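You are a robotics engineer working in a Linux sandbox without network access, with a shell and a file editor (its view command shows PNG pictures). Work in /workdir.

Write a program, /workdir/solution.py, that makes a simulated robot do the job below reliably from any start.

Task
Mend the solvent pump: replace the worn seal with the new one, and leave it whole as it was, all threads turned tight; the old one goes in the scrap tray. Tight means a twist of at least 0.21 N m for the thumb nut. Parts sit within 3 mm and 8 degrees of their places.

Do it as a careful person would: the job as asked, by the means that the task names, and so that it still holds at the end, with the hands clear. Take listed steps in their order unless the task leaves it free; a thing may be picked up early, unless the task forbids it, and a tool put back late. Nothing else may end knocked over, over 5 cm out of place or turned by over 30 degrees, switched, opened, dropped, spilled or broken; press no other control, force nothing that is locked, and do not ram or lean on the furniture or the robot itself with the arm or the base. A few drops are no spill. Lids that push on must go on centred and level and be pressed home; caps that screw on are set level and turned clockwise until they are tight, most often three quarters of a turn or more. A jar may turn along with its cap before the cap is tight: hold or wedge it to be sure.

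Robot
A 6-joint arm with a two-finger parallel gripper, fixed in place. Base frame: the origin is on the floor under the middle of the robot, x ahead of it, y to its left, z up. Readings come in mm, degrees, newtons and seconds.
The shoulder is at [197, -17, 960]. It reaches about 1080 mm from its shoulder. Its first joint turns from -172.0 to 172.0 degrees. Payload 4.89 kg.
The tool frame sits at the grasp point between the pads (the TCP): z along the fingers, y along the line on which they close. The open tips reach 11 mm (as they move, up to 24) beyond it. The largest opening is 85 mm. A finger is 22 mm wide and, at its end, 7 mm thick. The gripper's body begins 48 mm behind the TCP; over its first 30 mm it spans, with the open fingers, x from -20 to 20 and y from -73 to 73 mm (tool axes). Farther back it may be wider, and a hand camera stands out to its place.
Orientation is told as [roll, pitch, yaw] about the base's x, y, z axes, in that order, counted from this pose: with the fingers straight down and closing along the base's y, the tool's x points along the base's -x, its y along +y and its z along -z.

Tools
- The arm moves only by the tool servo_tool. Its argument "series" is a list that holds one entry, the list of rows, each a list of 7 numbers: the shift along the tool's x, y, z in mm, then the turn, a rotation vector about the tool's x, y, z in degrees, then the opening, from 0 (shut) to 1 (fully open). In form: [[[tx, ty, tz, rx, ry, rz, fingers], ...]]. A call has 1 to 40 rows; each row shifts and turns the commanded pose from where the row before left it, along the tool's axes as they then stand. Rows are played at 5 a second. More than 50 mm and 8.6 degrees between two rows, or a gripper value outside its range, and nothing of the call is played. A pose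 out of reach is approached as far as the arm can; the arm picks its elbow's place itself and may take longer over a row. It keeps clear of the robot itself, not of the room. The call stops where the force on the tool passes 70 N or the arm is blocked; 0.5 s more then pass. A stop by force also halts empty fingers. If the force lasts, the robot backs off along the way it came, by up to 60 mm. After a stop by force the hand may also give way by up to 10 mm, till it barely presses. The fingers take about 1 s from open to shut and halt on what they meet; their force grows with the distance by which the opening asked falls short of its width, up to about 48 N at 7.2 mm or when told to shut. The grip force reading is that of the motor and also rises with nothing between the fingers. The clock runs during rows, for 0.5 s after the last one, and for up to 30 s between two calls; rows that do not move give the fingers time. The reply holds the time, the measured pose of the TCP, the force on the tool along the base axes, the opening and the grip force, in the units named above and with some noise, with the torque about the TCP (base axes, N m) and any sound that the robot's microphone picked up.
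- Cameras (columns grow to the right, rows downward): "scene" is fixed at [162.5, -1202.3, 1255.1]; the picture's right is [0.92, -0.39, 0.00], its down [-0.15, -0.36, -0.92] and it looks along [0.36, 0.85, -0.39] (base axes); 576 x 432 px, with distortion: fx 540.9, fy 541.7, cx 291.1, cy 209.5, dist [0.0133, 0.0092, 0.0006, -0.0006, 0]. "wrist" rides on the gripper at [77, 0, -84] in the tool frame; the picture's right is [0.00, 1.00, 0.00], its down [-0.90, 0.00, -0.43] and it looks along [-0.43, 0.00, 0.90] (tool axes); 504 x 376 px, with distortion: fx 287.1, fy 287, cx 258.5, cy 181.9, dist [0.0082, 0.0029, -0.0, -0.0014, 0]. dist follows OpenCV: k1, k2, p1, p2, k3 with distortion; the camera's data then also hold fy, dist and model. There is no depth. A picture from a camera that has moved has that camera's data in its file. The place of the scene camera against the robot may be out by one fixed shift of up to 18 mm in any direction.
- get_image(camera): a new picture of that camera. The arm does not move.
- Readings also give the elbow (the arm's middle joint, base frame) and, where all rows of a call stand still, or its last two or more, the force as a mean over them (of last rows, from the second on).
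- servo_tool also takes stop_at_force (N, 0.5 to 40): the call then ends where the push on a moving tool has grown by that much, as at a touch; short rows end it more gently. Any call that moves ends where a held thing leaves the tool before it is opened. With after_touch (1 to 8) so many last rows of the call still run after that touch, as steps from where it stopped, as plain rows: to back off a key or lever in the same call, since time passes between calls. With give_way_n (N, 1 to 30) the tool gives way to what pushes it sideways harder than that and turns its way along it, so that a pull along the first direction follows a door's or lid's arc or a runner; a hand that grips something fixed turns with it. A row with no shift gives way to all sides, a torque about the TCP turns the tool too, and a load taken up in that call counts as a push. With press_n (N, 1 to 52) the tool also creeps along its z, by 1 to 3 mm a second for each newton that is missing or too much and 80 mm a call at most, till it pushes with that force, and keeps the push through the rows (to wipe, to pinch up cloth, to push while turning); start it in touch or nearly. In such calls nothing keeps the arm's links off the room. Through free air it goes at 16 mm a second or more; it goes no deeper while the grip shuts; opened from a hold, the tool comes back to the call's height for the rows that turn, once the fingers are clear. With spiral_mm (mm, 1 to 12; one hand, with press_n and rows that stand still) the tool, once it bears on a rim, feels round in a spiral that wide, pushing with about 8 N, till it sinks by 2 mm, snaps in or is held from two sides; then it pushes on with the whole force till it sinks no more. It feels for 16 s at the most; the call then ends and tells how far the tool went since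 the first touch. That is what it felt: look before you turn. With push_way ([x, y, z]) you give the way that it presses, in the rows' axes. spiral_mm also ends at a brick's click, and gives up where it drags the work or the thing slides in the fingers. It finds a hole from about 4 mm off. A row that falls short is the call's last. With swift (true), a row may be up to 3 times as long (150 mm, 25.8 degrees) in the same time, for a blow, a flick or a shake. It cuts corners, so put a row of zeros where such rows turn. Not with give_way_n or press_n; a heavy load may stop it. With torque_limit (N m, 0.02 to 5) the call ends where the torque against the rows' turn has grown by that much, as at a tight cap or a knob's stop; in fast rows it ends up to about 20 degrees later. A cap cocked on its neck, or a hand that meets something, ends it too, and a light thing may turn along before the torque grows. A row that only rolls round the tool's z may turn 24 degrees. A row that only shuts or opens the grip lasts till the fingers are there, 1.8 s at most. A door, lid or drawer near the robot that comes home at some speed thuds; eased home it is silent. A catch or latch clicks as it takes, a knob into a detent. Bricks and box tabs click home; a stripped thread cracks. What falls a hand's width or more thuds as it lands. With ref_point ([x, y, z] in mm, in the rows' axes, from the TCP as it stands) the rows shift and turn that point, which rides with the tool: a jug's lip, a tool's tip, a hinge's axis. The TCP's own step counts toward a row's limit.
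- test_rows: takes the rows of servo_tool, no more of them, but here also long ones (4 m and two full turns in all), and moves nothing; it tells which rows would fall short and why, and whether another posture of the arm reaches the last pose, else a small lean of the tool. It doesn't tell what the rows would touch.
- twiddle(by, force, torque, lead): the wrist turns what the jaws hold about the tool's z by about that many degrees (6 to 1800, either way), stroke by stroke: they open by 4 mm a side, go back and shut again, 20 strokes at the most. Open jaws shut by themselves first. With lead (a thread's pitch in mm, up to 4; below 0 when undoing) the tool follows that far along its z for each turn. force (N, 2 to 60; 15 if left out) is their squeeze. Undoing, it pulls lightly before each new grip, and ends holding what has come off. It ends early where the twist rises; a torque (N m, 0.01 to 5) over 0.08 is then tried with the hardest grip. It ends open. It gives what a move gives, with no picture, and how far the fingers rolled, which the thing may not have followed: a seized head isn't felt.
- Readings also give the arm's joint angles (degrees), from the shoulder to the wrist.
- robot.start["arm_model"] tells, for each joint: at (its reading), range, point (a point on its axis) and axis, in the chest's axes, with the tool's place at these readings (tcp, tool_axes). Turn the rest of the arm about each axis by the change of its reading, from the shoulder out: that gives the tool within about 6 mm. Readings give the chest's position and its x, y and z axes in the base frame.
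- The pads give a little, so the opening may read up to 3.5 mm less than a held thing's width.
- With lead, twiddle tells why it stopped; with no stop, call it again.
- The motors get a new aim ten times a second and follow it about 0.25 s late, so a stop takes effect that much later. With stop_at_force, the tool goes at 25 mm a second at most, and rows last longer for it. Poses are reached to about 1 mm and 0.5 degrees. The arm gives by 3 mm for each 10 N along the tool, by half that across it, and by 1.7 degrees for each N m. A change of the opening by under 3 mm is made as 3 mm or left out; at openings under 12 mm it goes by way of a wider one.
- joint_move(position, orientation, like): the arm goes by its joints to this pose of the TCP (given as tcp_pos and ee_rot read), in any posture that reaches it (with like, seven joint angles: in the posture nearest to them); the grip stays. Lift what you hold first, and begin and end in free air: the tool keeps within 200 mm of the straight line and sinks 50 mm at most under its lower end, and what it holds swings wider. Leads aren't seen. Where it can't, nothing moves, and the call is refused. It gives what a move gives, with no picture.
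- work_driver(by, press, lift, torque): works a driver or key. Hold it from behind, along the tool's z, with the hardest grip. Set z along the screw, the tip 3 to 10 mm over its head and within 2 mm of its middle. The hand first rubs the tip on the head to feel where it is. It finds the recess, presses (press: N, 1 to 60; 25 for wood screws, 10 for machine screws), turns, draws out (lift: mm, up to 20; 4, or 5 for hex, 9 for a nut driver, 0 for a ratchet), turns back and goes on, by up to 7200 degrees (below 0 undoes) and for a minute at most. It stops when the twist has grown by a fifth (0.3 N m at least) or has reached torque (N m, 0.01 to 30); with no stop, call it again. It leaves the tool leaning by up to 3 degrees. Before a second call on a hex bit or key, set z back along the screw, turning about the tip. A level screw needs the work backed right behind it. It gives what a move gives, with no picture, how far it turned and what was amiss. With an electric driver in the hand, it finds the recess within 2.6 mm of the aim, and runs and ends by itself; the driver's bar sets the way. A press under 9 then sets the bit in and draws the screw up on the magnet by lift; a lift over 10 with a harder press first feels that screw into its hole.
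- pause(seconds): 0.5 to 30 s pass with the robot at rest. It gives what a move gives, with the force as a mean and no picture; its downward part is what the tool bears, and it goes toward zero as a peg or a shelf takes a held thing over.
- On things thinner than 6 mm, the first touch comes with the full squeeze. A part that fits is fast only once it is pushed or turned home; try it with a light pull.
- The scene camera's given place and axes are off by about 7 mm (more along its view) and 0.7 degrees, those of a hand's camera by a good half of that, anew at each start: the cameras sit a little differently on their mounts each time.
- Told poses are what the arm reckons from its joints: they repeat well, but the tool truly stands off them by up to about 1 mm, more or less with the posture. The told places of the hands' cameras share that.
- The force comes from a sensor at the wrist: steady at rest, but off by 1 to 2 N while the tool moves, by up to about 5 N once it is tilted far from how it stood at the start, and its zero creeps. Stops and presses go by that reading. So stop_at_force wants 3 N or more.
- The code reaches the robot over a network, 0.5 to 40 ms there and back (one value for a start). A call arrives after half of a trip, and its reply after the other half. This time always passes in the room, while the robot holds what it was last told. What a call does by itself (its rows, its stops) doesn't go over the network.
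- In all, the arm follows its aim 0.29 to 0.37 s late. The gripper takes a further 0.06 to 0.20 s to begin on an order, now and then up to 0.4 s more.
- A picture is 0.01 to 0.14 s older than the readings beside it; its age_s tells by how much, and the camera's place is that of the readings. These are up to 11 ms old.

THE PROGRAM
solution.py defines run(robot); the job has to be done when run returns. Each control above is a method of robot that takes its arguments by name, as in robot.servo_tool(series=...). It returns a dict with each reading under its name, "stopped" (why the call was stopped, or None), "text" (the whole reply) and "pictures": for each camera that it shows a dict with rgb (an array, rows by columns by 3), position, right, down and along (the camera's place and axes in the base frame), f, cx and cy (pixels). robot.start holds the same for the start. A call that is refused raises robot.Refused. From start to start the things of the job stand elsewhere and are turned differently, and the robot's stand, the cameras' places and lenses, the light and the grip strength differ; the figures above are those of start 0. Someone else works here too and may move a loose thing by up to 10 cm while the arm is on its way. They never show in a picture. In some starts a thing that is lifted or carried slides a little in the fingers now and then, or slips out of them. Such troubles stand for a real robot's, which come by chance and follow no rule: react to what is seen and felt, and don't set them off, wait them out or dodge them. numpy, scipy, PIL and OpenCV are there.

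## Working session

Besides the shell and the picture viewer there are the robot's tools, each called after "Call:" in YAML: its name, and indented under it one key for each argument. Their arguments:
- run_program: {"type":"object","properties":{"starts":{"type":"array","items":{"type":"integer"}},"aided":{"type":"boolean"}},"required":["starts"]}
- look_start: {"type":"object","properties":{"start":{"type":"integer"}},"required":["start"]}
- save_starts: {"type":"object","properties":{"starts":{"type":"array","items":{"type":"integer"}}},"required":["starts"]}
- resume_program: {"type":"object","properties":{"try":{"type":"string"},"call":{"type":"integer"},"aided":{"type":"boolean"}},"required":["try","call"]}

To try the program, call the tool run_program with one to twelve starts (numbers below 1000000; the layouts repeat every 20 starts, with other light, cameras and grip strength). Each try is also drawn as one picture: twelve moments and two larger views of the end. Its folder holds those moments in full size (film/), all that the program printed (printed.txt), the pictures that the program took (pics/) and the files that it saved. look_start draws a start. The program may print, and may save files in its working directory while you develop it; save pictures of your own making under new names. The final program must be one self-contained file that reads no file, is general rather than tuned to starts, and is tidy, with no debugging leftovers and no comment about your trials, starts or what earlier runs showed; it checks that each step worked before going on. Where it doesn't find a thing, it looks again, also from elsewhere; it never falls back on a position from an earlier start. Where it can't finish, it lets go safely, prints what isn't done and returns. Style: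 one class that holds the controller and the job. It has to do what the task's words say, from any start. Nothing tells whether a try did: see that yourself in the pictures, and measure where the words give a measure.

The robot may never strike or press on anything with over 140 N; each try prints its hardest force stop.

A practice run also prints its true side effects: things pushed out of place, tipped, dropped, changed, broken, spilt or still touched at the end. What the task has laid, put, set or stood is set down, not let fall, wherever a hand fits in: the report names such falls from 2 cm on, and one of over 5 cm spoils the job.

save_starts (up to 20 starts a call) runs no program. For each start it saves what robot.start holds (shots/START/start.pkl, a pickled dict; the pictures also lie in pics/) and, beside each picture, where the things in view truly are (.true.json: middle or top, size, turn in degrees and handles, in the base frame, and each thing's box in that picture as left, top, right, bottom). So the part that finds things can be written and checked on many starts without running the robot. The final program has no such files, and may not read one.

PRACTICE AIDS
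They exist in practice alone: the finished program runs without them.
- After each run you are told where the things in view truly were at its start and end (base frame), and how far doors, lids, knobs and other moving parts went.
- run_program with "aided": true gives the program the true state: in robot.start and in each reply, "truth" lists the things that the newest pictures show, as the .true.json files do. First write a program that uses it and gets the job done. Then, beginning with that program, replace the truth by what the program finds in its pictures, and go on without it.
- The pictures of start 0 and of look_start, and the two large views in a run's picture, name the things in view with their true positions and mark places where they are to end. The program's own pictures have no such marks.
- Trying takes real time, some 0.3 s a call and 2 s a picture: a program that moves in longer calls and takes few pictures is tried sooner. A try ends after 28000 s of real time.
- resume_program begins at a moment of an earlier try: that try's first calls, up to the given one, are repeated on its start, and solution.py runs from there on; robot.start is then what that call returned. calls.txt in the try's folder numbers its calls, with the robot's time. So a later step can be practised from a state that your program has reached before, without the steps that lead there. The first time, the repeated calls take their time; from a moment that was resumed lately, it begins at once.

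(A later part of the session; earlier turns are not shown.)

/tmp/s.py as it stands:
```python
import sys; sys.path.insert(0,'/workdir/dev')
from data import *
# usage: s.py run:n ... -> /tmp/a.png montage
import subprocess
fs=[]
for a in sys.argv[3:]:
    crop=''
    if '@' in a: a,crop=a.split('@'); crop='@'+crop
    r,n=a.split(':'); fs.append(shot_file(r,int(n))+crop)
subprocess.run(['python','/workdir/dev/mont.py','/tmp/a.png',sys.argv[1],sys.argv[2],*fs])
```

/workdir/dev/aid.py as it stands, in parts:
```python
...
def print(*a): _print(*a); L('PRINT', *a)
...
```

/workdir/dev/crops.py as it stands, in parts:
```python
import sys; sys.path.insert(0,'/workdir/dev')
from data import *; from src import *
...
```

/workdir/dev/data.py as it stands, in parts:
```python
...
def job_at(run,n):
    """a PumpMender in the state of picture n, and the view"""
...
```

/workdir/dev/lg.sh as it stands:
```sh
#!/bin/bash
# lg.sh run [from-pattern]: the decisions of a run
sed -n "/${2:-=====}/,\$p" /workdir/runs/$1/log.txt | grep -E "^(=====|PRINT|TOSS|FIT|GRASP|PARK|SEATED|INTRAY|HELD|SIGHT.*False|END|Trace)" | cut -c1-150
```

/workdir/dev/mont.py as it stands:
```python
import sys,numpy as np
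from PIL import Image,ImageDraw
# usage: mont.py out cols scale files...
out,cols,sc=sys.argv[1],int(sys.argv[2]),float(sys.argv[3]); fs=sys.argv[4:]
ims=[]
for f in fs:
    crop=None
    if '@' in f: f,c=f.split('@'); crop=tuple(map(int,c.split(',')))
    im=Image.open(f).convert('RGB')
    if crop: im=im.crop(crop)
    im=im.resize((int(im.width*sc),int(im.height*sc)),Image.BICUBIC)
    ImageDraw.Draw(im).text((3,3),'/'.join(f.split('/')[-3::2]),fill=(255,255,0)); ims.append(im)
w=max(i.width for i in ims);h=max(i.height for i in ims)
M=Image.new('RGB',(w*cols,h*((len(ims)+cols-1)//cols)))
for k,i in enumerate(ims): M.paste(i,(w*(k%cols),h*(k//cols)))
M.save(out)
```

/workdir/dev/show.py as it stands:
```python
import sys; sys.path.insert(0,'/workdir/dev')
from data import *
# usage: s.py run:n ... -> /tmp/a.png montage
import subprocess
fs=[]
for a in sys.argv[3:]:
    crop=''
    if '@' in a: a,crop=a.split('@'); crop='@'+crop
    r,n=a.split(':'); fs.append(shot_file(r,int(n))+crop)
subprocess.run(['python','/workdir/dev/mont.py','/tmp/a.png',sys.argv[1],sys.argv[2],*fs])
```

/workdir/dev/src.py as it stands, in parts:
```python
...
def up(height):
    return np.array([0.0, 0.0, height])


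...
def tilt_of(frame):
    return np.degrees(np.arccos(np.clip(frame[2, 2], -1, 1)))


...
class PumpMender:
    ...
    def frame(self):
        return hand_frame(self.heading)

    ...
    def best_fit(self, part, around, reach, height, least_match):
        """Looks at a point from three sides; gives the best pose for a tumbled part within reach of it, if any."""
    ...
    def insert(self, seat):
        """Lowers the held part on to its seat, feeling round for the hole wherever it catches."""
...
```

Call:
run_program:
  starts: [200,202,203,204,205,206,207,209,211,212,215,218]
  aided: true

```text
start 200: the program ran to its end; ended at 1191 s after 538 calls; force stops 0; side effects: pm nut0 was dropped, not set down; pm head was dropped, not set down; picture: runs/019_start200/film.png
truly, at the start (base frame, mm): new seal middle [492.0, -202.0, 746.0], turned -154.0 degrees; pump head middle [515.0, -400.0, 831.0], turned -90.0 degrees; clamp bar middle [515.0, -400.0, 846.0], turned -90.0 degrees; thumb nut middle [515.0, -353.0, 860.0], turned -90.0 degrees; thumb nut middle [515.0, -447.0, 860.0], turned -90.0 degrees; scrap top [624.0, -678.0, 744.0], turned -101.0 degrees; pump leaflet middle [771.0, -374.0, 873.0], turned -95.0 degrees
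truly, at the end (base frame, mm): pump head middle [515.0, -400.0, 831.0], turned 45.0 degrees; clamp bar middle [516.0, -400.0, 846.0], turned -90.0 degrees; thumb nut middle [515.0, -353.0, 860.0], turned -74.0 degrees; thumb nut middle [515.0, -447.0, 860.0], turned 37.0 degrees; worn seal middle [623.0, -679.0, 750.0], turned -50.0 degrees; scrap top [624.0, -678.0, 744.0], turned -101.0 degrees; pump leaflet middle [771.0, -374.0, 873.0], turned -95.0 degrees
Setback: let go for practice.
Setback: let go for practice.
Setback: let go for practice.
Setback: let go for practice.
Setback: let go for practice.
The pump is mended.

start 202: the program ran to its end; ended at 1022 s after 412 calls; force stops 0; side effects: none; picture: runs/019_start202/film.png
truly, at the start (base frame, mm): new seal middle [448.0, -232.0, 746.0], turned -41.0 degrees; pump head middle [515.0, -450.0, 831.0], turned -90.0 degrees; clamp bar middle [515.0, -450.0, 846.0], turned -90.0 degrees; thumb nut middle [515.0, -403.0, 860.0], turned -90.0 degrees; thumb nut middle [515.0, -497.0, 860.0], turned -90.0 degrees; scrap top [738.0, -694.0, 744.0], turned -79.0 degrees
truly, at the end (base frame, mm): new seal middle [448.0, -232.0, 746.0], turned -41.0 degrees; pump head middle [542.0, -324.0, 762.0], turned 92.0 degrees; clamp bar middle [554.0, -610.0, 746.0], turned 0.0 degrees; thumb nut middle [585.0, -310.0, 747.0], turned 47.0 degrees; thumb nut middle [633.0, -542.0, 747.0], turned 45.0 degrees; worn seal middle [515.0, -450.0, 806.0], turned -90.0 degrees; scrap top [738.0, -694.0, 744.0], turned -79.0 degrees; scrap tray middle [738.0, -694.0, 752.0], turned -79.0 degrees; pump leaflet middle [759.0, -356.0, 873.0], turned -77.0 degrees; muslin middle [734.0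, -918.0, 766.0], its own corners [[685.0, -935.0, 741.0], [736.0, -1029.0, 741.0], [776.0, -856.0, 772.0], [763.0, -790.0, 741.0]], 17% lying open
Setback: let go for practice.
Setback: the pump head slipped out of the fingers.
Setback: let go for practice.
Setback: the pump head is nowhere to be seen.
Setback: the pump head is nowhere to be seen.
Setback: the pump head is nowhere to be seen.
Not done: take off the pump head; put the worn seal in the scrap tray; put on the new seal; put on the pump head; put on the clamp bar; put on the right thumb nut; put on the left thumb nut; tighten the right thumb nut; tighten the left thumb nut.

start 203: the program ran to its end; ended at 1088 s after 388 calls; force stops 0; side effects: pm head on the floor; picture: runs/019_start203/film.png
truly, at the start (base frame, mm): new seal middle [204.0, 779.0, 746.0], turned 86.0 degrees; pump head middle [187.0, 682.0, 831.0], turned -45.0 degrees; clamp bar middle [187.0, 682.0, 846.0], turned -45.0 degrees; thumb nut middle [154.0, 716.0, 860.0], turned -45.0 degrees; thumb nut middle [221.0, 649.0, 860.0], turned -45.0 degrees; scrap top [374.0, 507.0, 744.0], turned -67.0 degrees; scrap tray middle [374.0, 507.0, 752.0], turned -67.0 degrees
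truly, at the end (base frame, mm): new seal middle [204.0, 779.0, 746.0], turned 86.0 degrees; clamp bar middle [441.0, 627.0, 746.0], turned -45.0 degrees; thumb nut middle [81.0, 802.0, 747.0], turned 111.0 degrees; thumb nut middle [337.0, 704.0, 747.0], turned -158.0 degrees; worn seal middle [187.0, 682.0, 806.0], turned -45.0 degrees; scrap top [391.0, 489.0, 744.0], turned -59.0 degrees; scrap tray middle [391.0, 489.0, 752.0], turned -59.0 degrees; pump leaflet middle [472.0, 902.0, 873.0], turned -64.0 degrees; muslin middle [673.0, 507.0, 766.0], its own corners [[651.0, 459.0, 741.0], [753.0, 429.0, 741.0], [659.0, 580.0, 772.0], [604.0, 617.0, 741.0]], 17% lying open
Setback: the left thumb nut slipped out of the fingers.
Setback: the left thumb nut slipped out of the fingers.
Setback: let go for practice.
Setback: the pump head is nowhere to be seen.
Setback: the pump head is nowhere to be seen.
Setback: the pump head is nowhere to be seen.
Setback: the pump head is nowhere to be seen.
Setback: the pump head is nowhere to be seen.
Not done: take off the pump head; put the worn seal in the scrap tray; put on the new seal; put on the pump head; put on the clamp bar; put on the right thumb nut; put on the left thumb nut; tighten the right thumb nut; tighten the left thumb nut.

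start 204: the program ran to its end; ended at 808 s after 377 calls; force stops 0; side effects: none; picture: runs/019_start204/film.png
truly, at the start (base frame, mm): new seal middle [688.0, -153.0, 746.0], turned 163.0 degrees; pump head middle [615.0, -250.0, 831.0], turned -90.0 degrees; clamp bar middle [615.0, -250.0, 846.0], turned -90.0 degrees; thumb nut middle [615.0, -203.0, 860.0], turned -90.0 degrees; thumb nut middle [615.0, -297.0, 860.0], turned -90.0 degrees; scrap top [617.0, -485.0, 744.0], turned -115.0 degrees
truly, at the end (base frame, mm): pump head middle [615.0, -250.0, 831.0], turned -90.0 degrees; clamp bar middle [615.0, -250.0, 846.0], turned -90.0 degrees; thumb nut middle [615.0, -203.0, 860.0], turned 179.0 degrees; thumb nut middle [615.0, -297.0, 860.0], turned 49.0 degrees; worn seal middle [617.0, -485.0, 750.0], turned 8.0 degrees; scrap top [617.0, -485.0, 744.0], turned -115.0 degrees; scrap tray middle [617.0, -485.0, 752.0], turned -115.0 degrees
Setback: let go for practice.
Setback: let go for practice.
Setback: let go for practice.
Setback: let go for practice.
The pump is mended.

start 205: the program ran to its end; ended at 1546 s after 622 calls; force stops 0; side effects: none; picture: runs/019_start205/film.png
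truly, at the start (base frame, mm): new seal middle [671.0, -41.0, 746.0], turned -129.0 degrees; pump head middle [465.0, -350.0, 831.0], turned -90.0 degrees; clamp bar middle [465.0, -350.0, 846.0], turned -90.0 degrees; thumb nut middle [465.0, -303.0, 860.0], turned -90.0 degrees; thumb nut middle [465.0, -397.0, 860.0], turned -90.0 degrees; scrap top [585.0, -592.0, 744.0], turned -110.0 degrees
truly, at the end (base frame, mm): new seal middle [466.0, -350.0, 806.0], turned -40.0 degrees; pump head middle [455.0, -353.0, 842.0], turned -88.0 degrees; clamp bar middle [656.0, -349.0, 746.0], turned -90.0 degrees; thumb nut middle [586.0, -440.0, 747.0], turned 47.0 degrees; thumb nut middle [585.0, -260.0, 747.0], turned 46.0 degrees; worn seal middle [584.0, -594.0, 750.0], turned 2.0 degrees; scrap top [585.0, -592.0, 744.0], turned -110.0 degrees; scrap tray middle [585.0, -592.0, 752.0], turned -110.0 degrees; pump leaflet middle [822.0, -445.0, 873.0], turned -92.0 degrees; muslin middle [684.0, -818.0, 766.0], its own corners [[635.0, -835.0, 741.0], [686.0, -929.0, 741.0], [726.0, -756.0, 772.0], [713.0, -690.0, 741.0]], 17% lying open; steel tray middle [484.0, -864.0, 752.0], turned -89.0 degrees
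Setback: let go for practice.
Setback: let go for practice.
Setback: let go for practice.
Setback: let go for practice.
Setback: the fingers met something on their way to the new seal.
Setback: let go for practice.
Setback: the pump head is nowhere to be seen.
Setback: the pump head is nowhere to be seen.
Setback: the pump head is nowhere to be seen.
Setback: the pump head is nowhere to be seen.
Setback: the pump head is nowhere to be seen.
Not done: put on the pump head; put on the clamp bar; put on the right thumb nut; put on the left thumb nut; tighten the right thumb nut; tighten the left thumb nut.

start 206: the program ran to its end; ended at 258 s after 123 calls; force stops 0; side effects: pm nut1 on the floor; picture: runs/019_start206/film.png
truly, at the start (base frame, mm): new seal middle [615.0, -161.0, 746.0], turned 149.0 degrees; pump head middle [515.0, -300.0, 831.0], turned -90.0 degrees; clamp bar middle [515.0, -300.0, 846.0], turned -90.0 degrees; thumb nut middle [515.0, -253.0, 860.0], turned -90.0 degrees; thumb nut middle [515.0, -347.0, 860.0], turned -90.0 degrees; scrap top [573.0, -487.0, 744.0], turned -81.0 degrees; pump leaflet middle [794.0, -267.0, 873.0], turned -88.0 degrees; scrap tray middle [573.0, -487.0, 752.0], turned -81.0 degrees
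truly, at the end (base frame, mm): new seal middle [683.0, -186.0, 746.0], turned 39.0 degrees; pump head middle [515.0, -300.0, 831.0], turned -90.0 degrees; clamp bar middle [515.0, -300.0, 846.0], turned -90.0 degrees; thumb nut middle [515.0, -253.0, 860.0], turned -90.0 degrees; scrap top [573.0, -487.0, 744.0], turned -81.0 degrees; scrap tray middle [573.0, -487.0, 752.0], turned -81.0 degrees; muslin middle [734.0, -768.0, 766.0], its own corners [[685.0, -785.0, 741.0], [736.0, -879.0, 741.0], [776.0, -706.0, 772.0], [763.0, -640.0, 741.0]], 17% lying open; steel tray middle [535.0, -810.0, 752.0], turned -90.0 degrees; pump leaflet middle [794.0, -267.0, 873.0], turned -88.0 degrees
Setback: let go for practice.
Setback: the hand fell short of its aim.
Setback: the hand fell short of its aim.
Setback: the hand fell short of its aim.
Setback: the hand fell short of its aim.
Setback: the hand fell short of its aim.
Setback: the hand fell short of its aim.
Setback: the hand fell short of its aim.
Not done: take off the right thumb nut; take off the left thumb nut; take off the clamp bar; take off the pump head; put the worn seal in the scrap tray; put on the new seal; put on the pump head; put on the clamp bar; put on the right thumb nut; put on the left thumb nut; tighten the right thumb nut; tighten the left thumb nut.

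start 207: the program ran to its end; ended at 979 s after 466 calls; force stops 0; side effects: none; picture: runs/019_start207/film.png
truly, at the start (base frame, mm): new seal middle [771.0, -245.0, 746.0], turned 120.0 degrees; pump head middle [615.0, -300.0, 831.0], turned -90.0 degrees; clamp bar middle [615.0, -300.0, 846.0], turned -90.0 degrees; thumb nut middle [615.0, -253.0, 860.0], turned -90.0 degrees; thumb nut middle [615.0, -347.0, 860.0], turned -90.0 degrees; scrap top [767.0, -477.0, 744.0], turned -103.0 degrees; scrap tray middle [767.0, -477.0, 752.0], turned -103.0 degrees
truly, at the end (base frame, mm): pump head middle [615.0, -300.0, 831.0], turned -136.0 degrees; clamp bar middle [616.0, -300.0, 846.0], turned -90.0 degrees; thumb nut middle [615.0, -253.0, 860.0], turned 45.0 degrees; thumb nut middle [615.0, -347.0, 860.0], turned 134.0 degrees; worn seal middle [767.0, -476.0, 750.0], turned -57.0 degrees; scrap top [767.0, -477.0, 744.0], turned -103.0 degrees; scrap tray middle [767.0, -477.0, 752.0], turned -103.0 degrees; pump leaflet middle [964.0, -338.0, 873.0], turned -84.0 degrees
Setback: let go for practice.
Setback: let go for practice.
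Setback: let go for practice.
Setback: let go for practice.
Setback: let go for practice.
Setback: let go for practice.
The pump is mended.

start 209: the program ran to its end; ended at 1226 s after 495 calls; force stops 0; side effects: pm head on the floor; picture: runs/019_start209/film.png
truly, at the start (base frame, mm): new seal middle [577.0, -284.0, 746.0], turned 5.0 degrees; pump head middle [615.0, -400.0, 831.0], turned -90.0 degrees; clamp bar middle [615.0, -400.0, 846.0], turned -90.0 degrees; thumb nut middle [615.0, -353.0, 860.0], turned -90.0 degrees; thumb nut middle [615.0, -447.0, 860.0], turned -90.0 degrees; scrap top [690.0, -600.0, 744.0], turned -123.0 degrees
truly, at the end (base frame, mm): new seal middle [577.0, -284.0, 746.0], turned 5.0 degrees; clamp bar middle [657.0, -170.0, 746.0], turned 0.0 degrees; thumb nut middle [687.0, -250.0, 747.0], turned 44.0 degrees; thumb nut middle [736.0, -310.0, 747.0], turned 47.0 degrees; worn seal middle [615.0, -400.0, 806.0], turned -90.0 degrees; scrap top [690.0, -600.0, 744.0], turned -123.0 degrees; pump leaflet middle [944.0, -391.0, 873.0], turned -83.0 degrees
Setback: let go for practice.
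Setback: the fingers did not close on the clamp bar.
Setback: let go for practice.
Setback: the pump head is nowhere to be seen.
Setback: the pump head is nowhere to be seen.
Setback: the pump head is nowhere to be seen.
Setback: the pump head is nowhere to be seen.
Setback: let go for practice.
Not done: take off the pump head; put the worn seal in the scrap tray; put on the new seal; put on the pump head; put on the clamp bar; put on the right thumb nut; put on the left thumb nut; tighten the right thumb nut; tighten the left thumb nut.

start 211: the program ran to its end; ended at 810 s after 348 calls; force stops 0; side effects: pm nut1 on the floor; picture: runs/019_start211/film.png
truly, at the start (base frame, mm): new seal middle [511.0, -234.0, 746.0], turned 77.0 degrees; pump head middle [415.0, -300.0, 831.0], turned -90.0 degrees; clamp bar middle [415.0, -300.0, 846.0], turned -90.0 degrees; thumb nut middle [415.0, -253.0, 860.0], turned -90.0 degrees; thumb nut middle [415.0, -347.0, 860.0], turned -90.0 degrees; scrap top [522.0, -586.0, 744.0], turned -101.0 degrees
truly, at the end (base frame, mm): new seal middle [511.0, -234.0, 746.0], turned 77.0 degrees; pump head middle [415.0, -300.0, 831.0], turned -90.0 degrees; clamp bar middle [415.0, -300.0, 846.0], turned -90.0 degrees; thumb nut middle [415.0, -253.0, 860.0], turned -90.0 degrees; scrap top [522.0, -586.0, 744.0], turned -101.0 degrees; scrap tray middle [522.0, -586.0, 752.0], turned -101.0 degrees; muslin middle [632.0, -765.0, 763.0], its own corners [[585.0, -785.0, 741.0], [637.0, -878.0, 741.0], [664.0, -681.0, 773.0], [648.0, -635.0, 742.0]], 17% lying open; steel tray middle [435.0, -810.0, 752.0], turned -90.0 degrees; pump leaflet middle [773.0, -378.0, 873.0], turned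 -82.0 degrees
Setback: the right thumb nut slipped out of the fingers.
Setback: the fingers did not close on the right thumb nut.
Setback: the right thumb nut is nowhere to be seen.
Setback: the fingers did not close on the right thumb nut.
Setback: the fingers did not close on the right thumb nut.
Setback: the right thumb nut is nowhere to be seen.
Not done: take off the right thumb nut; take off the left thumb nut; take off the clamp bar; take off the pump head; put the worn seal in the scrap tray; put on the new seal; put on the pump head; put on the clamp bar; put on the right thumb nut; put on the left thumb nut; tighten the right thumb nut; tighten the left thumb nut.

start 212: the program ran to its end; ended at 1450 s after 617 calls; force stops 0; side effects: pm head on the floor; pm head was dropped, not set down; pm bar was dropped, not set down; picture: runs/019_start212/film.png
truly, at the start (base frame, mm): new seal middle [602.0, -286.0, 746.0], turned -74.0 degrees; pump head middle [565.0, -450.0, 831.0], turned -90.0 degrees; clamp bar middle [565.0, -450.0, 846.0], turned -90.0 degrees; thumb nut middle [565.0, -403.0, 860.0], turned -90.0 degrees; thumb nut middle [565.0, -497.0, 860.0], turned -90.0 degrees; scrap top [623.0, -594.0, 744.0], turned -121.0 degrees
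truly, at the end (base frame, mm): new seal middle [565.0, -450.0, 806.0], turned 140.0 degrees; pump head middle [-210.0, -213.0, 22.0], turned 137.0 degrees; clamp bar middle [765.0, -382.0, 746.0], turned -91.0 degrees; thumb nut middle [685.0, -360.0, 747.0], turned 48.0 degrees; thumb nut middle [689.0, -265.0, 754.0], turned -179.0 degrees; worn seal middle [623.0, -594.0, 750.0], turned 0.0 degrees; scrap top [623.0, -594.0, 744.0], turned -121.0 degrees; scrap tray middle [623.0, -594.0, 752.0], turned -121.0 degrees; pump leaflet middle [924.0, -508.0, 873.0], turned -103.0 degrees
Setback: let go for practice.
Setback: let go for practice.
Setback: let go for practice.
Setback: let go for practice.
Setback: the fingers met something on their way to the new seal.
Setback: let go for practice.
Setback: let go for practice.
Setback: the pump head is nowhere to be seen.
Setback: the pump head is nowhere to be seen.
Setback: the pump head is nowhere to be seen.
Setback: the pump head is nowhere to be seen.
Not done: put on the pump head; put on the clamp bar; put on the right thumb nut; put on the left thumb nut; tighten the right thumb nut; tighten the left thumb nut.

start 215: the program ran to its end; ended at 1009 s after 475 calls; force stops 0; side effects: none; picture: runs/019_start215/film.png
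truly, at the start (base frame, mm): new seal middle [619.0, -129.0, 746.0], turned -29.0 degrees; pump head middle [465.0, -250.0, 831.0], turned -90.0 degrees; clamp bar middle [465.0, -250.0, 846.0], turned -90.0 degrees; thumb nut middle [465.0, -203.0, 860.0], turned -90.0 degrees; thumb nut middle [465.0, -297.0, 860.0], turned -90.0 degrees; scrap top [550.0, -403.0, 744.0], turned -94.0 degrees; pump leaflet middle [778.0, -265.0, 873.0], turned -95.0 degrees
truly, at the end (base frame, mm): pump head middle [465.0, -251.0, 831.0], turned -88.0 degrees; clamp bar middle [465.0, -250.0, 846.0], turned -90.0 degrees; thumb nut middle [465.0, -203.0, 860.0], turned 147.0 degrees; thumb nut middle [465.0, -297.0, 860.0], turned 40.0 degrees; worn seal middle [549.0, -403.0, 750.0], turned 30.0 degrees; scrap top [550.0, -403.0, 744.0], turned -94.0 degrees; scrap tray middle [550.0, -403.0, 752.0], turned -94.0 degrees; pump leaflet middle [778.0, -265.0, 873.0], turned -95.0 degrees
Setback: let go for practice.
Setback: let go for practice.
Setback: let go for practice.
Setback: the clamp bar slipped out of the fingers.
Setback: let go for practice.
Setback: let go for practice.
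Setback: let go for practice.
The pump is mended.

start 218: the program ran to its end; ended at 900 s after 416 calls; force stops 0; side effects: none; picture: runs/019_start218/film.png
truly, at the start (base frame, mm): new seal middle [572.0, -97.0, 746.0], turned 118.0 degrees; pump head middle [615.0, -400.0, 831.0], turned -90.0 degrees; clamp bar middle [615.0, -400.0, 846.0], turned -90.0 degrees; thumb nut middle [615.0, -353.0, 860.0], turned -90.0 degrees; thumb nut middle [615.0, -447.0, 860.0], turned -90.0 degrees; scrap top [614.0, -600.0, 744.0], turned -79.0 degrees
truly, at the end (base frame, mm): pump head middle [615.0, -400.0, 831.0], turned -93.0 degrees; clamp bar middle [614.0, -399.0, 846.0], turned -90.0 degrees; thumb nut middle [615.0, -353.0, 860.0], turned 157.0 degrees; thumb nut middle [615.0, -447.0, 860.0], turned -98.0 degrees; worn seal middle [613.0, -599.0, 750.0], turned -16.0 degrees; scrap top [614.0, -600.0, 744.0], turned -79.0 degrees; pump leaflet middle [926.0, -368.0, 873.0], turned -93.0 degrees; scrap tray middle [614.0, -600.0, 752.0], turned -79.0 degrees
Setback: let go for practice.
Setback: let go for practice.
Setback: the clamp bar slipped out of the fingers.
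Setback: let go for practice.
Setback: the right thumb nut slipped out of the fingers.
Setback: let go for practice.
The pump is mended.
```

```bash
cd /workdir; for s in 202 203 205 206 209 211 212; do echo "--- $s"; dev/lg.sh 019_start$s | grep -vE "^(HELD|SEATED|PRINT Setback: let go)" | awk '/^(TOSS|PRINT Setback.*slipped)/{buf=""; n=0} {if(n<9) buf=buf"\n"$0; n++} END{print buf}' | cut -c1-130; done; echo; grep -h TOSS runs/019_*/log.txt | wc -l
```

```text
--- 202

TOSS pump head [8.5, 160.3, 157.1]
FIT pump head reach 220 ('f', [15.2, 148.8, 34.1], 'tilt', 114, 'match', 0.56) true tilt 127 err 2.6
FIT pump head reach 40 None true tilt 127 err None
FIT pump head reach 220 ('f', [17.4, 147.4, 34.0], 'tilt', 110, 'match', 0.49) true tilt 127 err 5.9
FIT pump head reach 40 None true tilt 127 err None
FIT pump head reach 220 None true tilt 127 err None
FIT pump head reach 220 None true tilt 127 err None
FIT pump head reach 220 ('f', [29.3, 119.1, 17.8], 'tilt', 56, 'match', 0.62) true tilt 127 err 22.9
FIT pump head reach 40 None true tilt 127 err None
--- 203

TOSS pump head [70.5, -140.4, 194.5]
FIT pump head reach 220 None true tilt 90 err None
FIT pump head reach 220 None true tilt 90 err None
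FIT pump head reach 220 None true tilt 90 err None
FIT pump head reach 220 None true tilt 90 err None
FIT pump head reach 220 None true tilt 90 err None
FIT pump head reach 220 None true tilt 90 err None
PRINT Setback: the pump head is nowhere to be seen.
FIT pump head reach 220 None true tilt 90 err None
--- 205

TOSS pump head [-0.4, -0.2, 137.2]
FIT pump head reach 220 None true tilt 23 err None
FIT pump head reach 220 None true tilt 23 err None
FIT pump head reach 220 None true tilt 23 err None
FIT pump head reach 220 None true tilt 23 err None
FIT pump head reach 220 None true tilt 23 err None
FIT pump head reach 220 None true tilt 23 err None
PRINT Setback: the pump head is nowhere to be seen.
FIT pump head reach 220 None true tilt 23 err None
--- 206

TOSS right thumb nut [18.0, 71.9, 196.0]
FIT right thumb nut reach 220 ('f', [198.0, -70.2, 36.0], 'tilt', 82, 'match', 0.55) true tilt 0 err 807.9
FIT right thumb nut reach 40 None true tilt 0 err None
FIT right thumb nut reach 220 ('f', [205.6, -135.1, 44.9], 'tilt', 91, 'match', 0.46) true tilt 0 err 837.8
FIT right thumb nut reach 40 None true tilt 0 err None
FIT right thumb nut reach 220 None true tilt 0 err None
FIT right thumb nut reach 220 ('f', [226.1, -334.3, 11.5], 'tilt', 75, 'match', 0.51) true tilt 0 err 910.5
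FIT right thumb nut reach 40 ('f', [177.9, -365.5, 13.0], 'tilt', 86, 'match', 0.59) true tilt 0 err 924.7
GRASP right thumb nut off [0.0, 0.0, 17.0] yaw -50 lean 0 w 27.4 cost 85.9 room 8.5
--- 209

TOSS pump head [151.9, 218.7, 195.4]
===== withdraw 
PRINT Not done: take off the pump head; put the worn seal in the scrap tray; put on the new seal; put on the pump head; put on the
END t 1225.6
--- 211

PRINT Setback: the right thumb nut slipped out of the fingers.
FIT right thumb nut reach 220 None true tilt 90 err None
FIT right thumb nut reach 220 None true tilt 90 err None
FIT right thumb nut reach 220 ('f', [211.8, 341.2, 9.9], 'tilt', 78, 'match', 0.42) true tilt 90 err 1819.2
FIT right thumb nut reach 40 None true tilt 90 err None
FIT right thumb nut reach 220 ('R', [181.7, -359.0, 13.7], 'tilt', 90, 'match', 0.52) true tilt 90 err 1206.2
FIT right thumb nut reach 40 ('R', [173.6, -366.4, 13.7], 'tilt', 90, 'match', 0.51) true tilt 90 err 1199.5
GRASP right thumb nut off [5.0, -0.0, 17.0] yaw -53 lean 0 w 27.4 cost 95.0 room 2.7
PRINT Setback: the fingers did not close on the right thumb nut.
--- 212

TOSS pump head [1.7, 69.9, 195.5]
FIT pump head reach 220 None true tilt 90 err None
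FIT pump head reach 220 None true tilt 90 err None
FIT pump head reach 220 None true tilt 90 err None
FIT pump head reach 220 None true tilt 90 err None
FIT pump head reach 220 None true tilt 90 err None
FIT pump head reach 220 None true tilt 90 err None
PRINT Setback: the pump head is nowhere to be seen.
FIT pump head reach 220 None true tilt 90 err None

43
```

```bash
cd /workdir && for r in runs/01[13789]_*; do grep -B1 "slipped out" $r/log.txt | grep -v PRINT | grep -v "^--" | while read l; do echo "$(basename $r) $(grep -m1 PUMP $r/log.txt | cut -c6-30) $(echo $l | cut -c1-75) $(echo $l | grep -o 'stopped in row [0-9]*')"; done; done | cut -c1-150; tail -12 runs/019_start206/log.txt | cut -c1-170
```

```text
011_start0 [514.6, -399.7, 740.0] -0 #33 servo 4 t 52.8 [515.1, -446.9, 892.0] [0.0, -0.3, 109.5] j6 -166.1 F [- stopped in row 4
011_start0 [514.6, -399.7, 740.0] -0 #93 servo 7 t 167.2 [624.4, -289.9, 783.9] [0.4, 0.0, -0.4] j6 -39.1 F [0.4 stopped in row 7
011_start0 [514.6, -399.7, 740.0] -0 #103 servo 5 t 183.1 [514.4, -399.3, 927.7] [0.1, -0.3, -90.2] j6 36.2 F [- stopped in row 4
011_start0 [514.6, -399.7, 740.0] -0 #116 servo 5 t 203.4 [513.4, -397.4, 868.0] [-0.6, 1.4, -90.9] j6 36.6 F [0 stopped in row 3
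011_start1 [515.0, -349.2, 740.0] -0 #150 servo 9 t 299.4 [493.8, -538.1, 930.7] [0.2, 0.1, -90.2] j6 27.9 F [-0 stopped in row 9
011_start1 [515.0, -349.2, 740.0] -0 #219 servo 9 t 416.1 [466.0, -198.7, 929.2] [0.3, -0.1, -90.1] j6 46.7 F [0 stopped in row 9
011_start2 [515.2, -450.0, 740.0] 0. #33 servo 4 t 53.9 [515.1, -496.1, 892.0] [0.7, -0.6, 107.0] j6 -165.8 F [- stopped in row 4
011_start2 [515.2, -450.0, 740.0] 0. #48 servo 4 t 79.5 [515.2, -403.7, 931.6] [-0.2, 0.0, 111.6] j6 -165.9 F [- stopped in row 4
011_start2 [515.2, -450.0, 740.0] 0. #57 servo 5 t 96.4 [514.7, -448.5, 927.5] [0.0, 0.0, -89.8] j6 33.0 F [-0.8 stopped in row 4
011_start2 [515.2, -450.0, 740.0] 0. #69 servo 5 t 116.8 [514.0, -446.9, 921.9] [0.3, 0.3, -89.6] j6 32.7 F [-0. stopped in row 4
011_start4 [615.6, -250.7, 740.0] -0 #34 servo 4 t 55.3 [614.4, -297.0, 929.5] [-0.2, -0.1, 125.6] j6 -166.2 F [ stopped in row 4
011_start4 [615.6, -250.7, 740.0] -0 #102 servo 5 t 191.9 [616.2, -251.1, 930.7] [0.1, -0.2, -90.4] j6 53.5 F [0 stopped in row 5
011_start4 [615.6, -250.7, 740.0] -0 #112 servo 5 t 209.7 [614.7, -249.2, 886.1] [0.5, 0.0, -90.2] j6 53.2 F [1. stopped in row 3
011_start5 [465.0, -350.0, 740.0] 0. #33 servo 4 t 53.6 [465.3, -397.4, 926.7] [-0.1, 0.2, 107.9] j6 -166.0 F [- stopped in row 4
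011_start5 [465.0, -350.0, 740.0] 0. #103 servo 5 t 195.9 [465.0, -350.5, 929.1] [0.1, 0.0, -89.5] j6 34.2 F [-0 stopped in row 4
011_start5 [465.0, -350.0, 740.0] 0. #112 servo 5 t 212.1 [464.3, -348.2, 873.7] [0.6, 0.2, -89.5] j6 33.9 F [0. stopped in row 3
013_start17 [465.0, -398.9, 740.0] 0. #143 servo 13 t 329.6 [515.9, -308.4, 935.5] [0.0, 0.0, -32.7] j6 -15.5 F [ stopped in row 5
013_start18 [615.1, -400.4, 740.0] -0 #180 servo 10 t 387.3 [556.9, -209.6, 863.6] [0.1, 0.1, -90.6] j6 53.3 F [- stopped in row 6
017_start104 [614.2, -250.6, 740.0] -0 #48 servo 3 t 114.4 [613.6, -297.7, 936.4] [0.0, 0.3, 125.4] j6 -166.0 F [- stopped in row 3
017_start104 [614.2, -250.6, 740.0] -0 #108 servo 9 t 264.4 [692.6, -293.5, 936.2] [-0.1, 0.2, 106.2] j6 -142.2 F  stopped in row 5
017_start108 [564.9, -349.6, 740.0] 36 #187 servo 10 t 394.0 [685.1, -259.7, 935.5] [0.2, 0.3, -26.0] j6 -8.0 F [0 stopped in row 10
017_start110 [565.1, -299.6, 740.0] -0 #35 servo 6 {'stop_at_force': 20} t 70.3 [565.5, -347.2, 903.7] [0.1, 0.3,  stopped in row 5
018_start112 [565.0, -450.7, 740.0] 0. #93 servo 11 {'stop_at_force': 20} t 227.7 [565.3, -450.5, 903.8] [0.0, 0.3 stopped in row 11
018_start119 [515.2, -350.4, 740.0] -0 #173 servo 10 t 382.5 [555.7, -190.4, 867.6] [0.1, -0.2, -0.7] j6 -35.1 F [ stopped in row 6
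018_start119 [515.2, -350.4, 740.0] -0 #256 servo 10 t 531.4 [636.3, -261.5, 905.1] [-0.1, 0.0, -23.0] j6 -13.6 F  stopped in row 8
019_start202 [514.6, -449.8, 740.0] 35 #141 servo 9 t 334.1 [536.7, -246.3, 936.2] [0.0, -0.2, -43.8] j6 2.0 F [0. stopped in row 9
019_start203 [187.4, 683.3, 740.0] 45. #82 servo 37 t 220.5 [79.9, 802.1, 936.1] [0.2, -0.4, -44.6] j6 123.7 F [0. stopped in row 37
019_start203 [187.4, 683.3, 740.0] 45. #114 servo 36 t 291.8 [80.2, 802.5, 935.6] [0.2, 0.0, 51.2] j6 27.7 F [0.3, stopped in row 23
019_start211 [416.0, -299.3, 740.0] -0 #48 servo 3 t 114.6 [415.9, -346.1, 935.7] [-0.3, 0.1, 106.2] j6 -166.1 F [ stopped in row 3
019_start215 [464.1, -250.0, 740.0] -0 #252 servo 10 t 533.3 [596.1, -31.0, 843.8] [-0.2, -0.1, 179.5] j6 162.6 F  stopped in row 5
019_start218 [614.8, -400.5, 740.0] 35 #159 servo 11 {'stop_at_force': 20} t 360.2 [614.6, -399.3, 899.4] [-0.1, 0 stopped in row 9
019_start218 [614.8, -400.5, 740.0] 35 #277 servo 10 t 581.7 [734.5, -310.2, 935.4] [-0.2, -0.6, -70.1] j6 35.2 F  stopped in row 10
===== withdraw 
#117 servo 2  t 251.6 [682.6, -657.6, 925.6] [0.2, -1.2, -50.2] j6 -4.9 F [0.6, 1.0, -0.7] Tz 0.0 gap 41.6 0.0 
#118 servo 2  t 252.5 [681.6, -656.8, 927.2] [-0.3, -1.0, -50.2] j6 -4.8 F [0.4, 0.4, -0.2] Tz 0.0 gap 41.6 0.0 
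#119 servo 2  t 253.3 [681.5, -657.2, 928.1] [-0.3, -1.0, -50.2] j6 -4.9 F [0.4, 0.2, -0.5] Tz -0.01 gap 41.6 0.1 
PRINT Setback: the hand fell short of its aim.
#120 servo 2  t 254.2 [681.4, -655.8, 930.0] [-0.3, -1.0, -50.2] j6 -4.8 F [0.6, -0.1, -0.8] Tz 0.0 gap 41.6 0.0 
#121 servo 2  t 255.1 [679.8, -655.2, 931.6] [0.3, -0.7, -50.2] j6 -5.0 F [0.1, 0.0, -0.4] Tz 0.01 gap 41.6 0.1 
#122 servo 2  t 256.3 [680.1, -655.8, 933.4] [0.2, -0.9, -50.2] j6 -5.0 F [-0.1, 0.8, -0.2] Tz 0.01 gap 41.6 0.1 
PRINT Setback: the hand fell short of its aim.
#123 servo 6  t 258.1 [623.3, -595.1, 1080.9] [-0.3, 0.2, -50.2] j6 -5.7 F [0.4, 0.2, -0.3] Tz 0.0 gap 41.6 0.1 
PRINT Not done: take off the right thumb nut; take off the left thumb nut; take off the clamp bar; take off the pump head; put the worn seal in the scrap tray; put on the
END t 258.1
```

```bash
cd /workdir
python - <<'E'
import glob,re,numpy as np
rows=[]
for f in sorted(glob.glob('runs/01[136789]_*/log.txt')):
    for l in open(f):
        if l.startswith('HELD'):
            v=[eval(x) for x in re.findall(r'\[[^\]]*\]',l)]
            name=l.split(' tool')[0][5:]
            if len(v)==2 and 'expected' in l: d=np.array(v[0])*[-1,1,-1]-v[1]
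            else: d=np.array(v[0])-[0,0,{'nut':27,'bar':26,'ead':40,'eal':26}[name[-3:]]]
            rows.append((f.split('/')[1],name,d))
D=np.array([r[2] for r in rows]); print(len(D),np.percentile(abs(D),[50,90,97,100],axis=0))
for r in rows:
    if abs(r[2]).max()>1.9: print(r[0],r[1],r[2].round(1))
E
python dev/show.py 3 1.2 $(python - <<'E'
import json
for r,k in (('019_start202',-1),('019_start205',-1)):
    F=[json.loads(l) for l in open(f'/workdir/runs/{r}/fits.jsonl')]
    F=[f for f in F if 'head' in f['name'] and f['t'] and f['t']['tilt'] in (127,23)]
    f=F[1] if '202' in r else F[0]
    print(*[f'{r}:{n}' for n in f['pics']])
E
)
```

```text
230 [[0.5   0.2   0.7  ]
 [1.3   0.4   1.7  ]
 [1.8   0.513 2.2  ]
 [2.8   0.7   5.3  ]]
011_start10 clamp bar [2.6 0.2 2.6]
011_start11 new seal [-0.1  0.1  4.3]
011_start11 clamp bar [0.3 0.3 2.2]
011_start7 clamp bar [-0.   0.5  2.2]
011_start8 clamp bar [ 1.8 -0.2  2.5]
013_start12 right thumb nut [ 0.3  0.1 -2. ]
013_start14 right thumb nut [ 0.7 -0.2 -2.2]
013_start14 left thumb nut [-0.3 -0.1 -2.4]
013_start15 right thumb nut [-0.  -0.2 -2. ]
013_start17 right thumb nut [ 0.7  0.2 -2. ]
013_start17 left thumb nut [ 1.3  0.3 -3.1]
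013_start18 clamp bar [-0.7 -0.1  5.3]
013_start19 left thumb nut [-0.5 -0.2 -2.2]
013_start9 clamp bar [2.8 0.1 1.7]
017_start106 clamp bar [-0.7 -0.1  1.9]
017_start106 right thumb nut [-2.  -0.2  0.3]
017_start107 clamp bar [ 1.5  0.3 -2. ]
018_start112 pump head [-2.8  0.2 -0.2]
019_start215 pump head [-2.8 -0.1 -1.9]
019_start215 left thumb nut [-2.4 -0.1  0.7]
```

View /tmp/a.png

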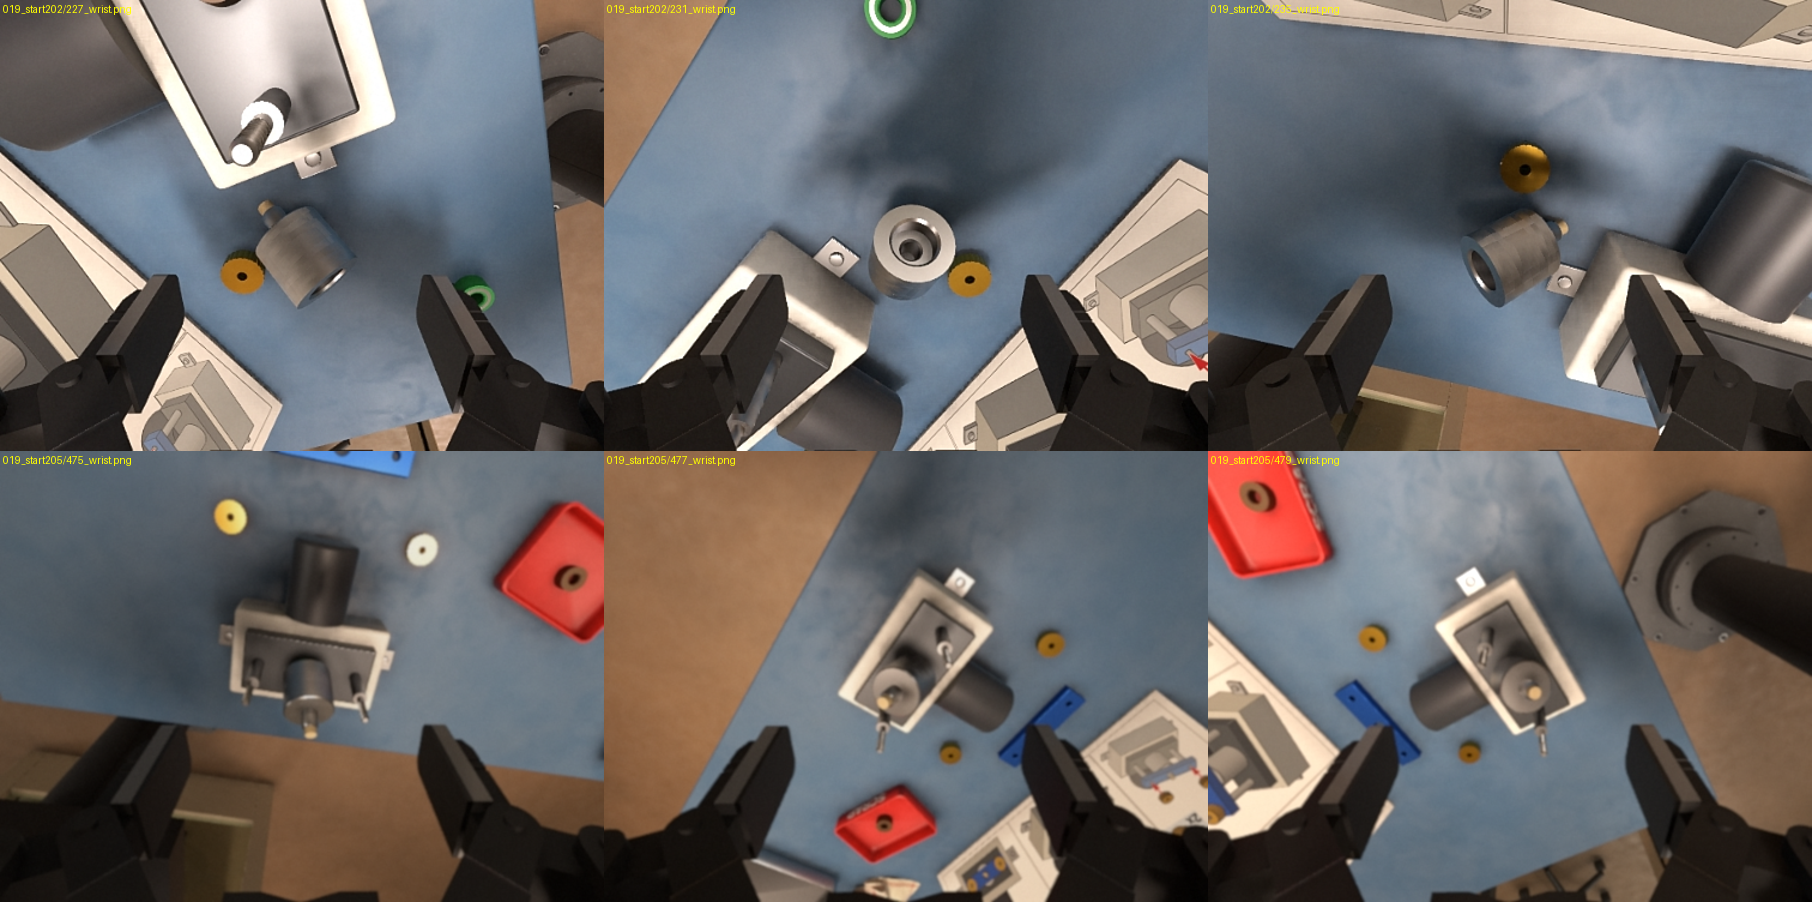

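```bash
cd /workdir && cat > dev/replay.py <<'E'
"""replay.py RUNPREFIXES... [-p part] [-k near|wide]: runs best_fit again on the recorded pictures"""
import os; os.environ['OMP_NUM_THREADS']='1'; os.environ['OPENBLAS_NUM_THREADS']='1'
import sys,time; sys.path.insert(0,'/workdir/dev')
from data import *; import src; from src import *
from multiprocessing import Pool
args=sys.argv[1:]; opt={}
while len(args)>1 and args[-2][0]=='-': opt[args[-2]]=args[-1]; args=args[:-2]
def cases():
    for a in args:
        for d in sorted(glob.glob(f'/workdir/runs/{a}*')):
            seen=set()
            for l in open(d+'/fits.jsonl'):
                f=json.loads(l); f['run']=os.path.basename(d); f['key']='near' if f['reach']<100 else 'wide'
                k=(f['name'],f['key'],tuple(np.round(np.array(f['around'])[:2]/30)),f['t'] and (f['t']['tilt'],f['t']['centre'][2]))
                if k in seen or opt.get('-p','') not in f['name'] or opt.get('-k',f['key'])!=f['key']: continue
                seen.add(k); yield f
def one(f):
    J=[job_at(f['run'],n) for n in f['pics']]; m=J[0][0]; views=[j[1] for j in J]
    for p in (*m.parts,m.tray): s=f['state'][p.name]; p.place,p.frame,p.on_pump=np.array(s[0]),np.array(s[1]),s[2]
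    part=[p for p in m.parts if p.name==f['name']][0]; part.frame=np.array(f['prior'])
    it=iter(views); m.look_from=lambda *a: next(it)
    allf=[]; old=src.merit
    def spy(p,fit): allf.append(fit); return old(p,fit)
    src.merit=spy; t0=time.time()
    m.best_fit(part,np.array(f['around']),f['reach'],f['height'],0.3); src.merit=old
    allf.sort(key=lambda x:-old(part,x)); t=f['t']
    if t and np.linalg.norm(np.subtract(t['centre'],f['around'])[:2])>f['reach']*1.4: t=None
    def d(x):
        e=np.linalg.norm(x.place+x.frame@up(31 if 'head' in part.name else part.height/2)-t['centre']) if t else 999
        return f"{'R' if x.resting else 'f'} s{x.likeness:.2f} m{x.match:.2f} e{e:<3.0f} t{tilt_of(x.frame):<3.0f}",e,tilt_of(x.frame)
    bad=''
    if t:
        b=allf and d(allf[0]); dt=b and abs(b[2]-t['tilt'])
        if b and not part.sided: dt=min(dt,abs(180-b[2]-t['tilt']))
        bad='BAD' if not allf or b[1]>(4 if f['key']=='near' else 15) or (f['key']=='near' and dt>8) else 'ok '
    return f"{bad or 'neg'} {f['run'][1:3]}.{f['run'][9:]}:{f['pics'][0]} {f['name'][-8:]} {f['key']} "+(f"z{t['centre'][2]-740:<3.0f} t{t['tilt']:<3d}" if t else '')+f" {time.time()-t0:.0f}s | "+' | '.join(d(x)[0] for x in allf[:2])
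if __name__=='__main__':
    with Pool(2) as P:
        for r in P.imap(one,list(cases())): print(r,flush=True)
E
timeout 570 python dev/replay.py 016 017 018 019 -k near > /tmp/near.txt; wc -l /tmp/near.txt; grep -v "^ok" /tmp/near.txt; grep "^ok" /tmp/near.txt | awk '{for(i=1;i<=NF;i++) if($i=="|"){print $3,$4,$(i+2),$(i+3); break}}' | sort -k4 | head -12
```

```text
73 /tmp/near.txt
neg 16.60:150 orn seal near  3s | f s0.47 m0.40 e999 t4   | f s0.48 m0.37 e999 t72 
neg 16.60:183 orn seal near  4s | f s0.52 m0.40 e999 t7   | R s0.40 m0.35 e999 t0  
neg 16.60:241 orn seal near  3s | f s0.51 m0.44 e999 t5   | R s0.39 m0.38 e999 t0  
BAD 19.202:189 ump head near z22  t127 6s | f s0.72 m0.37 e4   t92  | f s0.70 m0.32 e4   t90 
neg 19.205:305 new seal near  4s | R s0.89 m0.95 e999 t180 | R s0.89 m0.95 e999 t180
neg 19.206:64 humb nut near  4s | f s0.50 m0.32 e999 t177 | f s0.45 m0.33 e999 t164
neg 19.206:78 humb nut near  4s | f s0.50 m0.44 e999 t172 | R s0.47 m0.36 e999 t0  
neg 19.206:96 humb nut near  6s | f s0.51 m0.59 e999 t86  | R s0.50 m0.46 e999 t90 
neg 19.211:75 humb nut near  3s | 
neg 19.211:90 humb nut near  6s | R s0.46 m0.40 e999 t0   | R s0.45 m0.51 e999 t90 
neg 19.211:117 humb nut near  6s | R s0.45 m0.39 e999 t90  | R s0.45 m0.42 e999 t90 
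neg 19.211:144 humb nut near  3s | f s0.42 m0.42 e999 t173 | f s0.42 m0.37 e999 t6  
neg 19.211:162 humb nut near  6s | f s0.45 m0.33 e999 t87  | f s0.49 m0.32 e999 t91 
neg 19.211:213 humb nut near  6s | R s0.40 m0.36 e999 t180 | R s0.43 m0.48 e999 t90 
neg 19.211:274 humb nut near  6s | R s0.42 m0.38 e999 t180 | R s0.45 m0.49 e999 t90 
ump head s0.74 m0.34
new seal s1.07 m0.57
humb nut s1.10 m0.62
humb nut s1.09 m0.64
new seal s1.09 m0.67
humb nut s0.98 m0.68
ump head s0.84 m0.68
ump head s0.89 m0.68
ump head s0.65 m0.70
ump head s0.75 m0.70
ump head s0.79 m0.70
humb nut s1.06 m0.71
```

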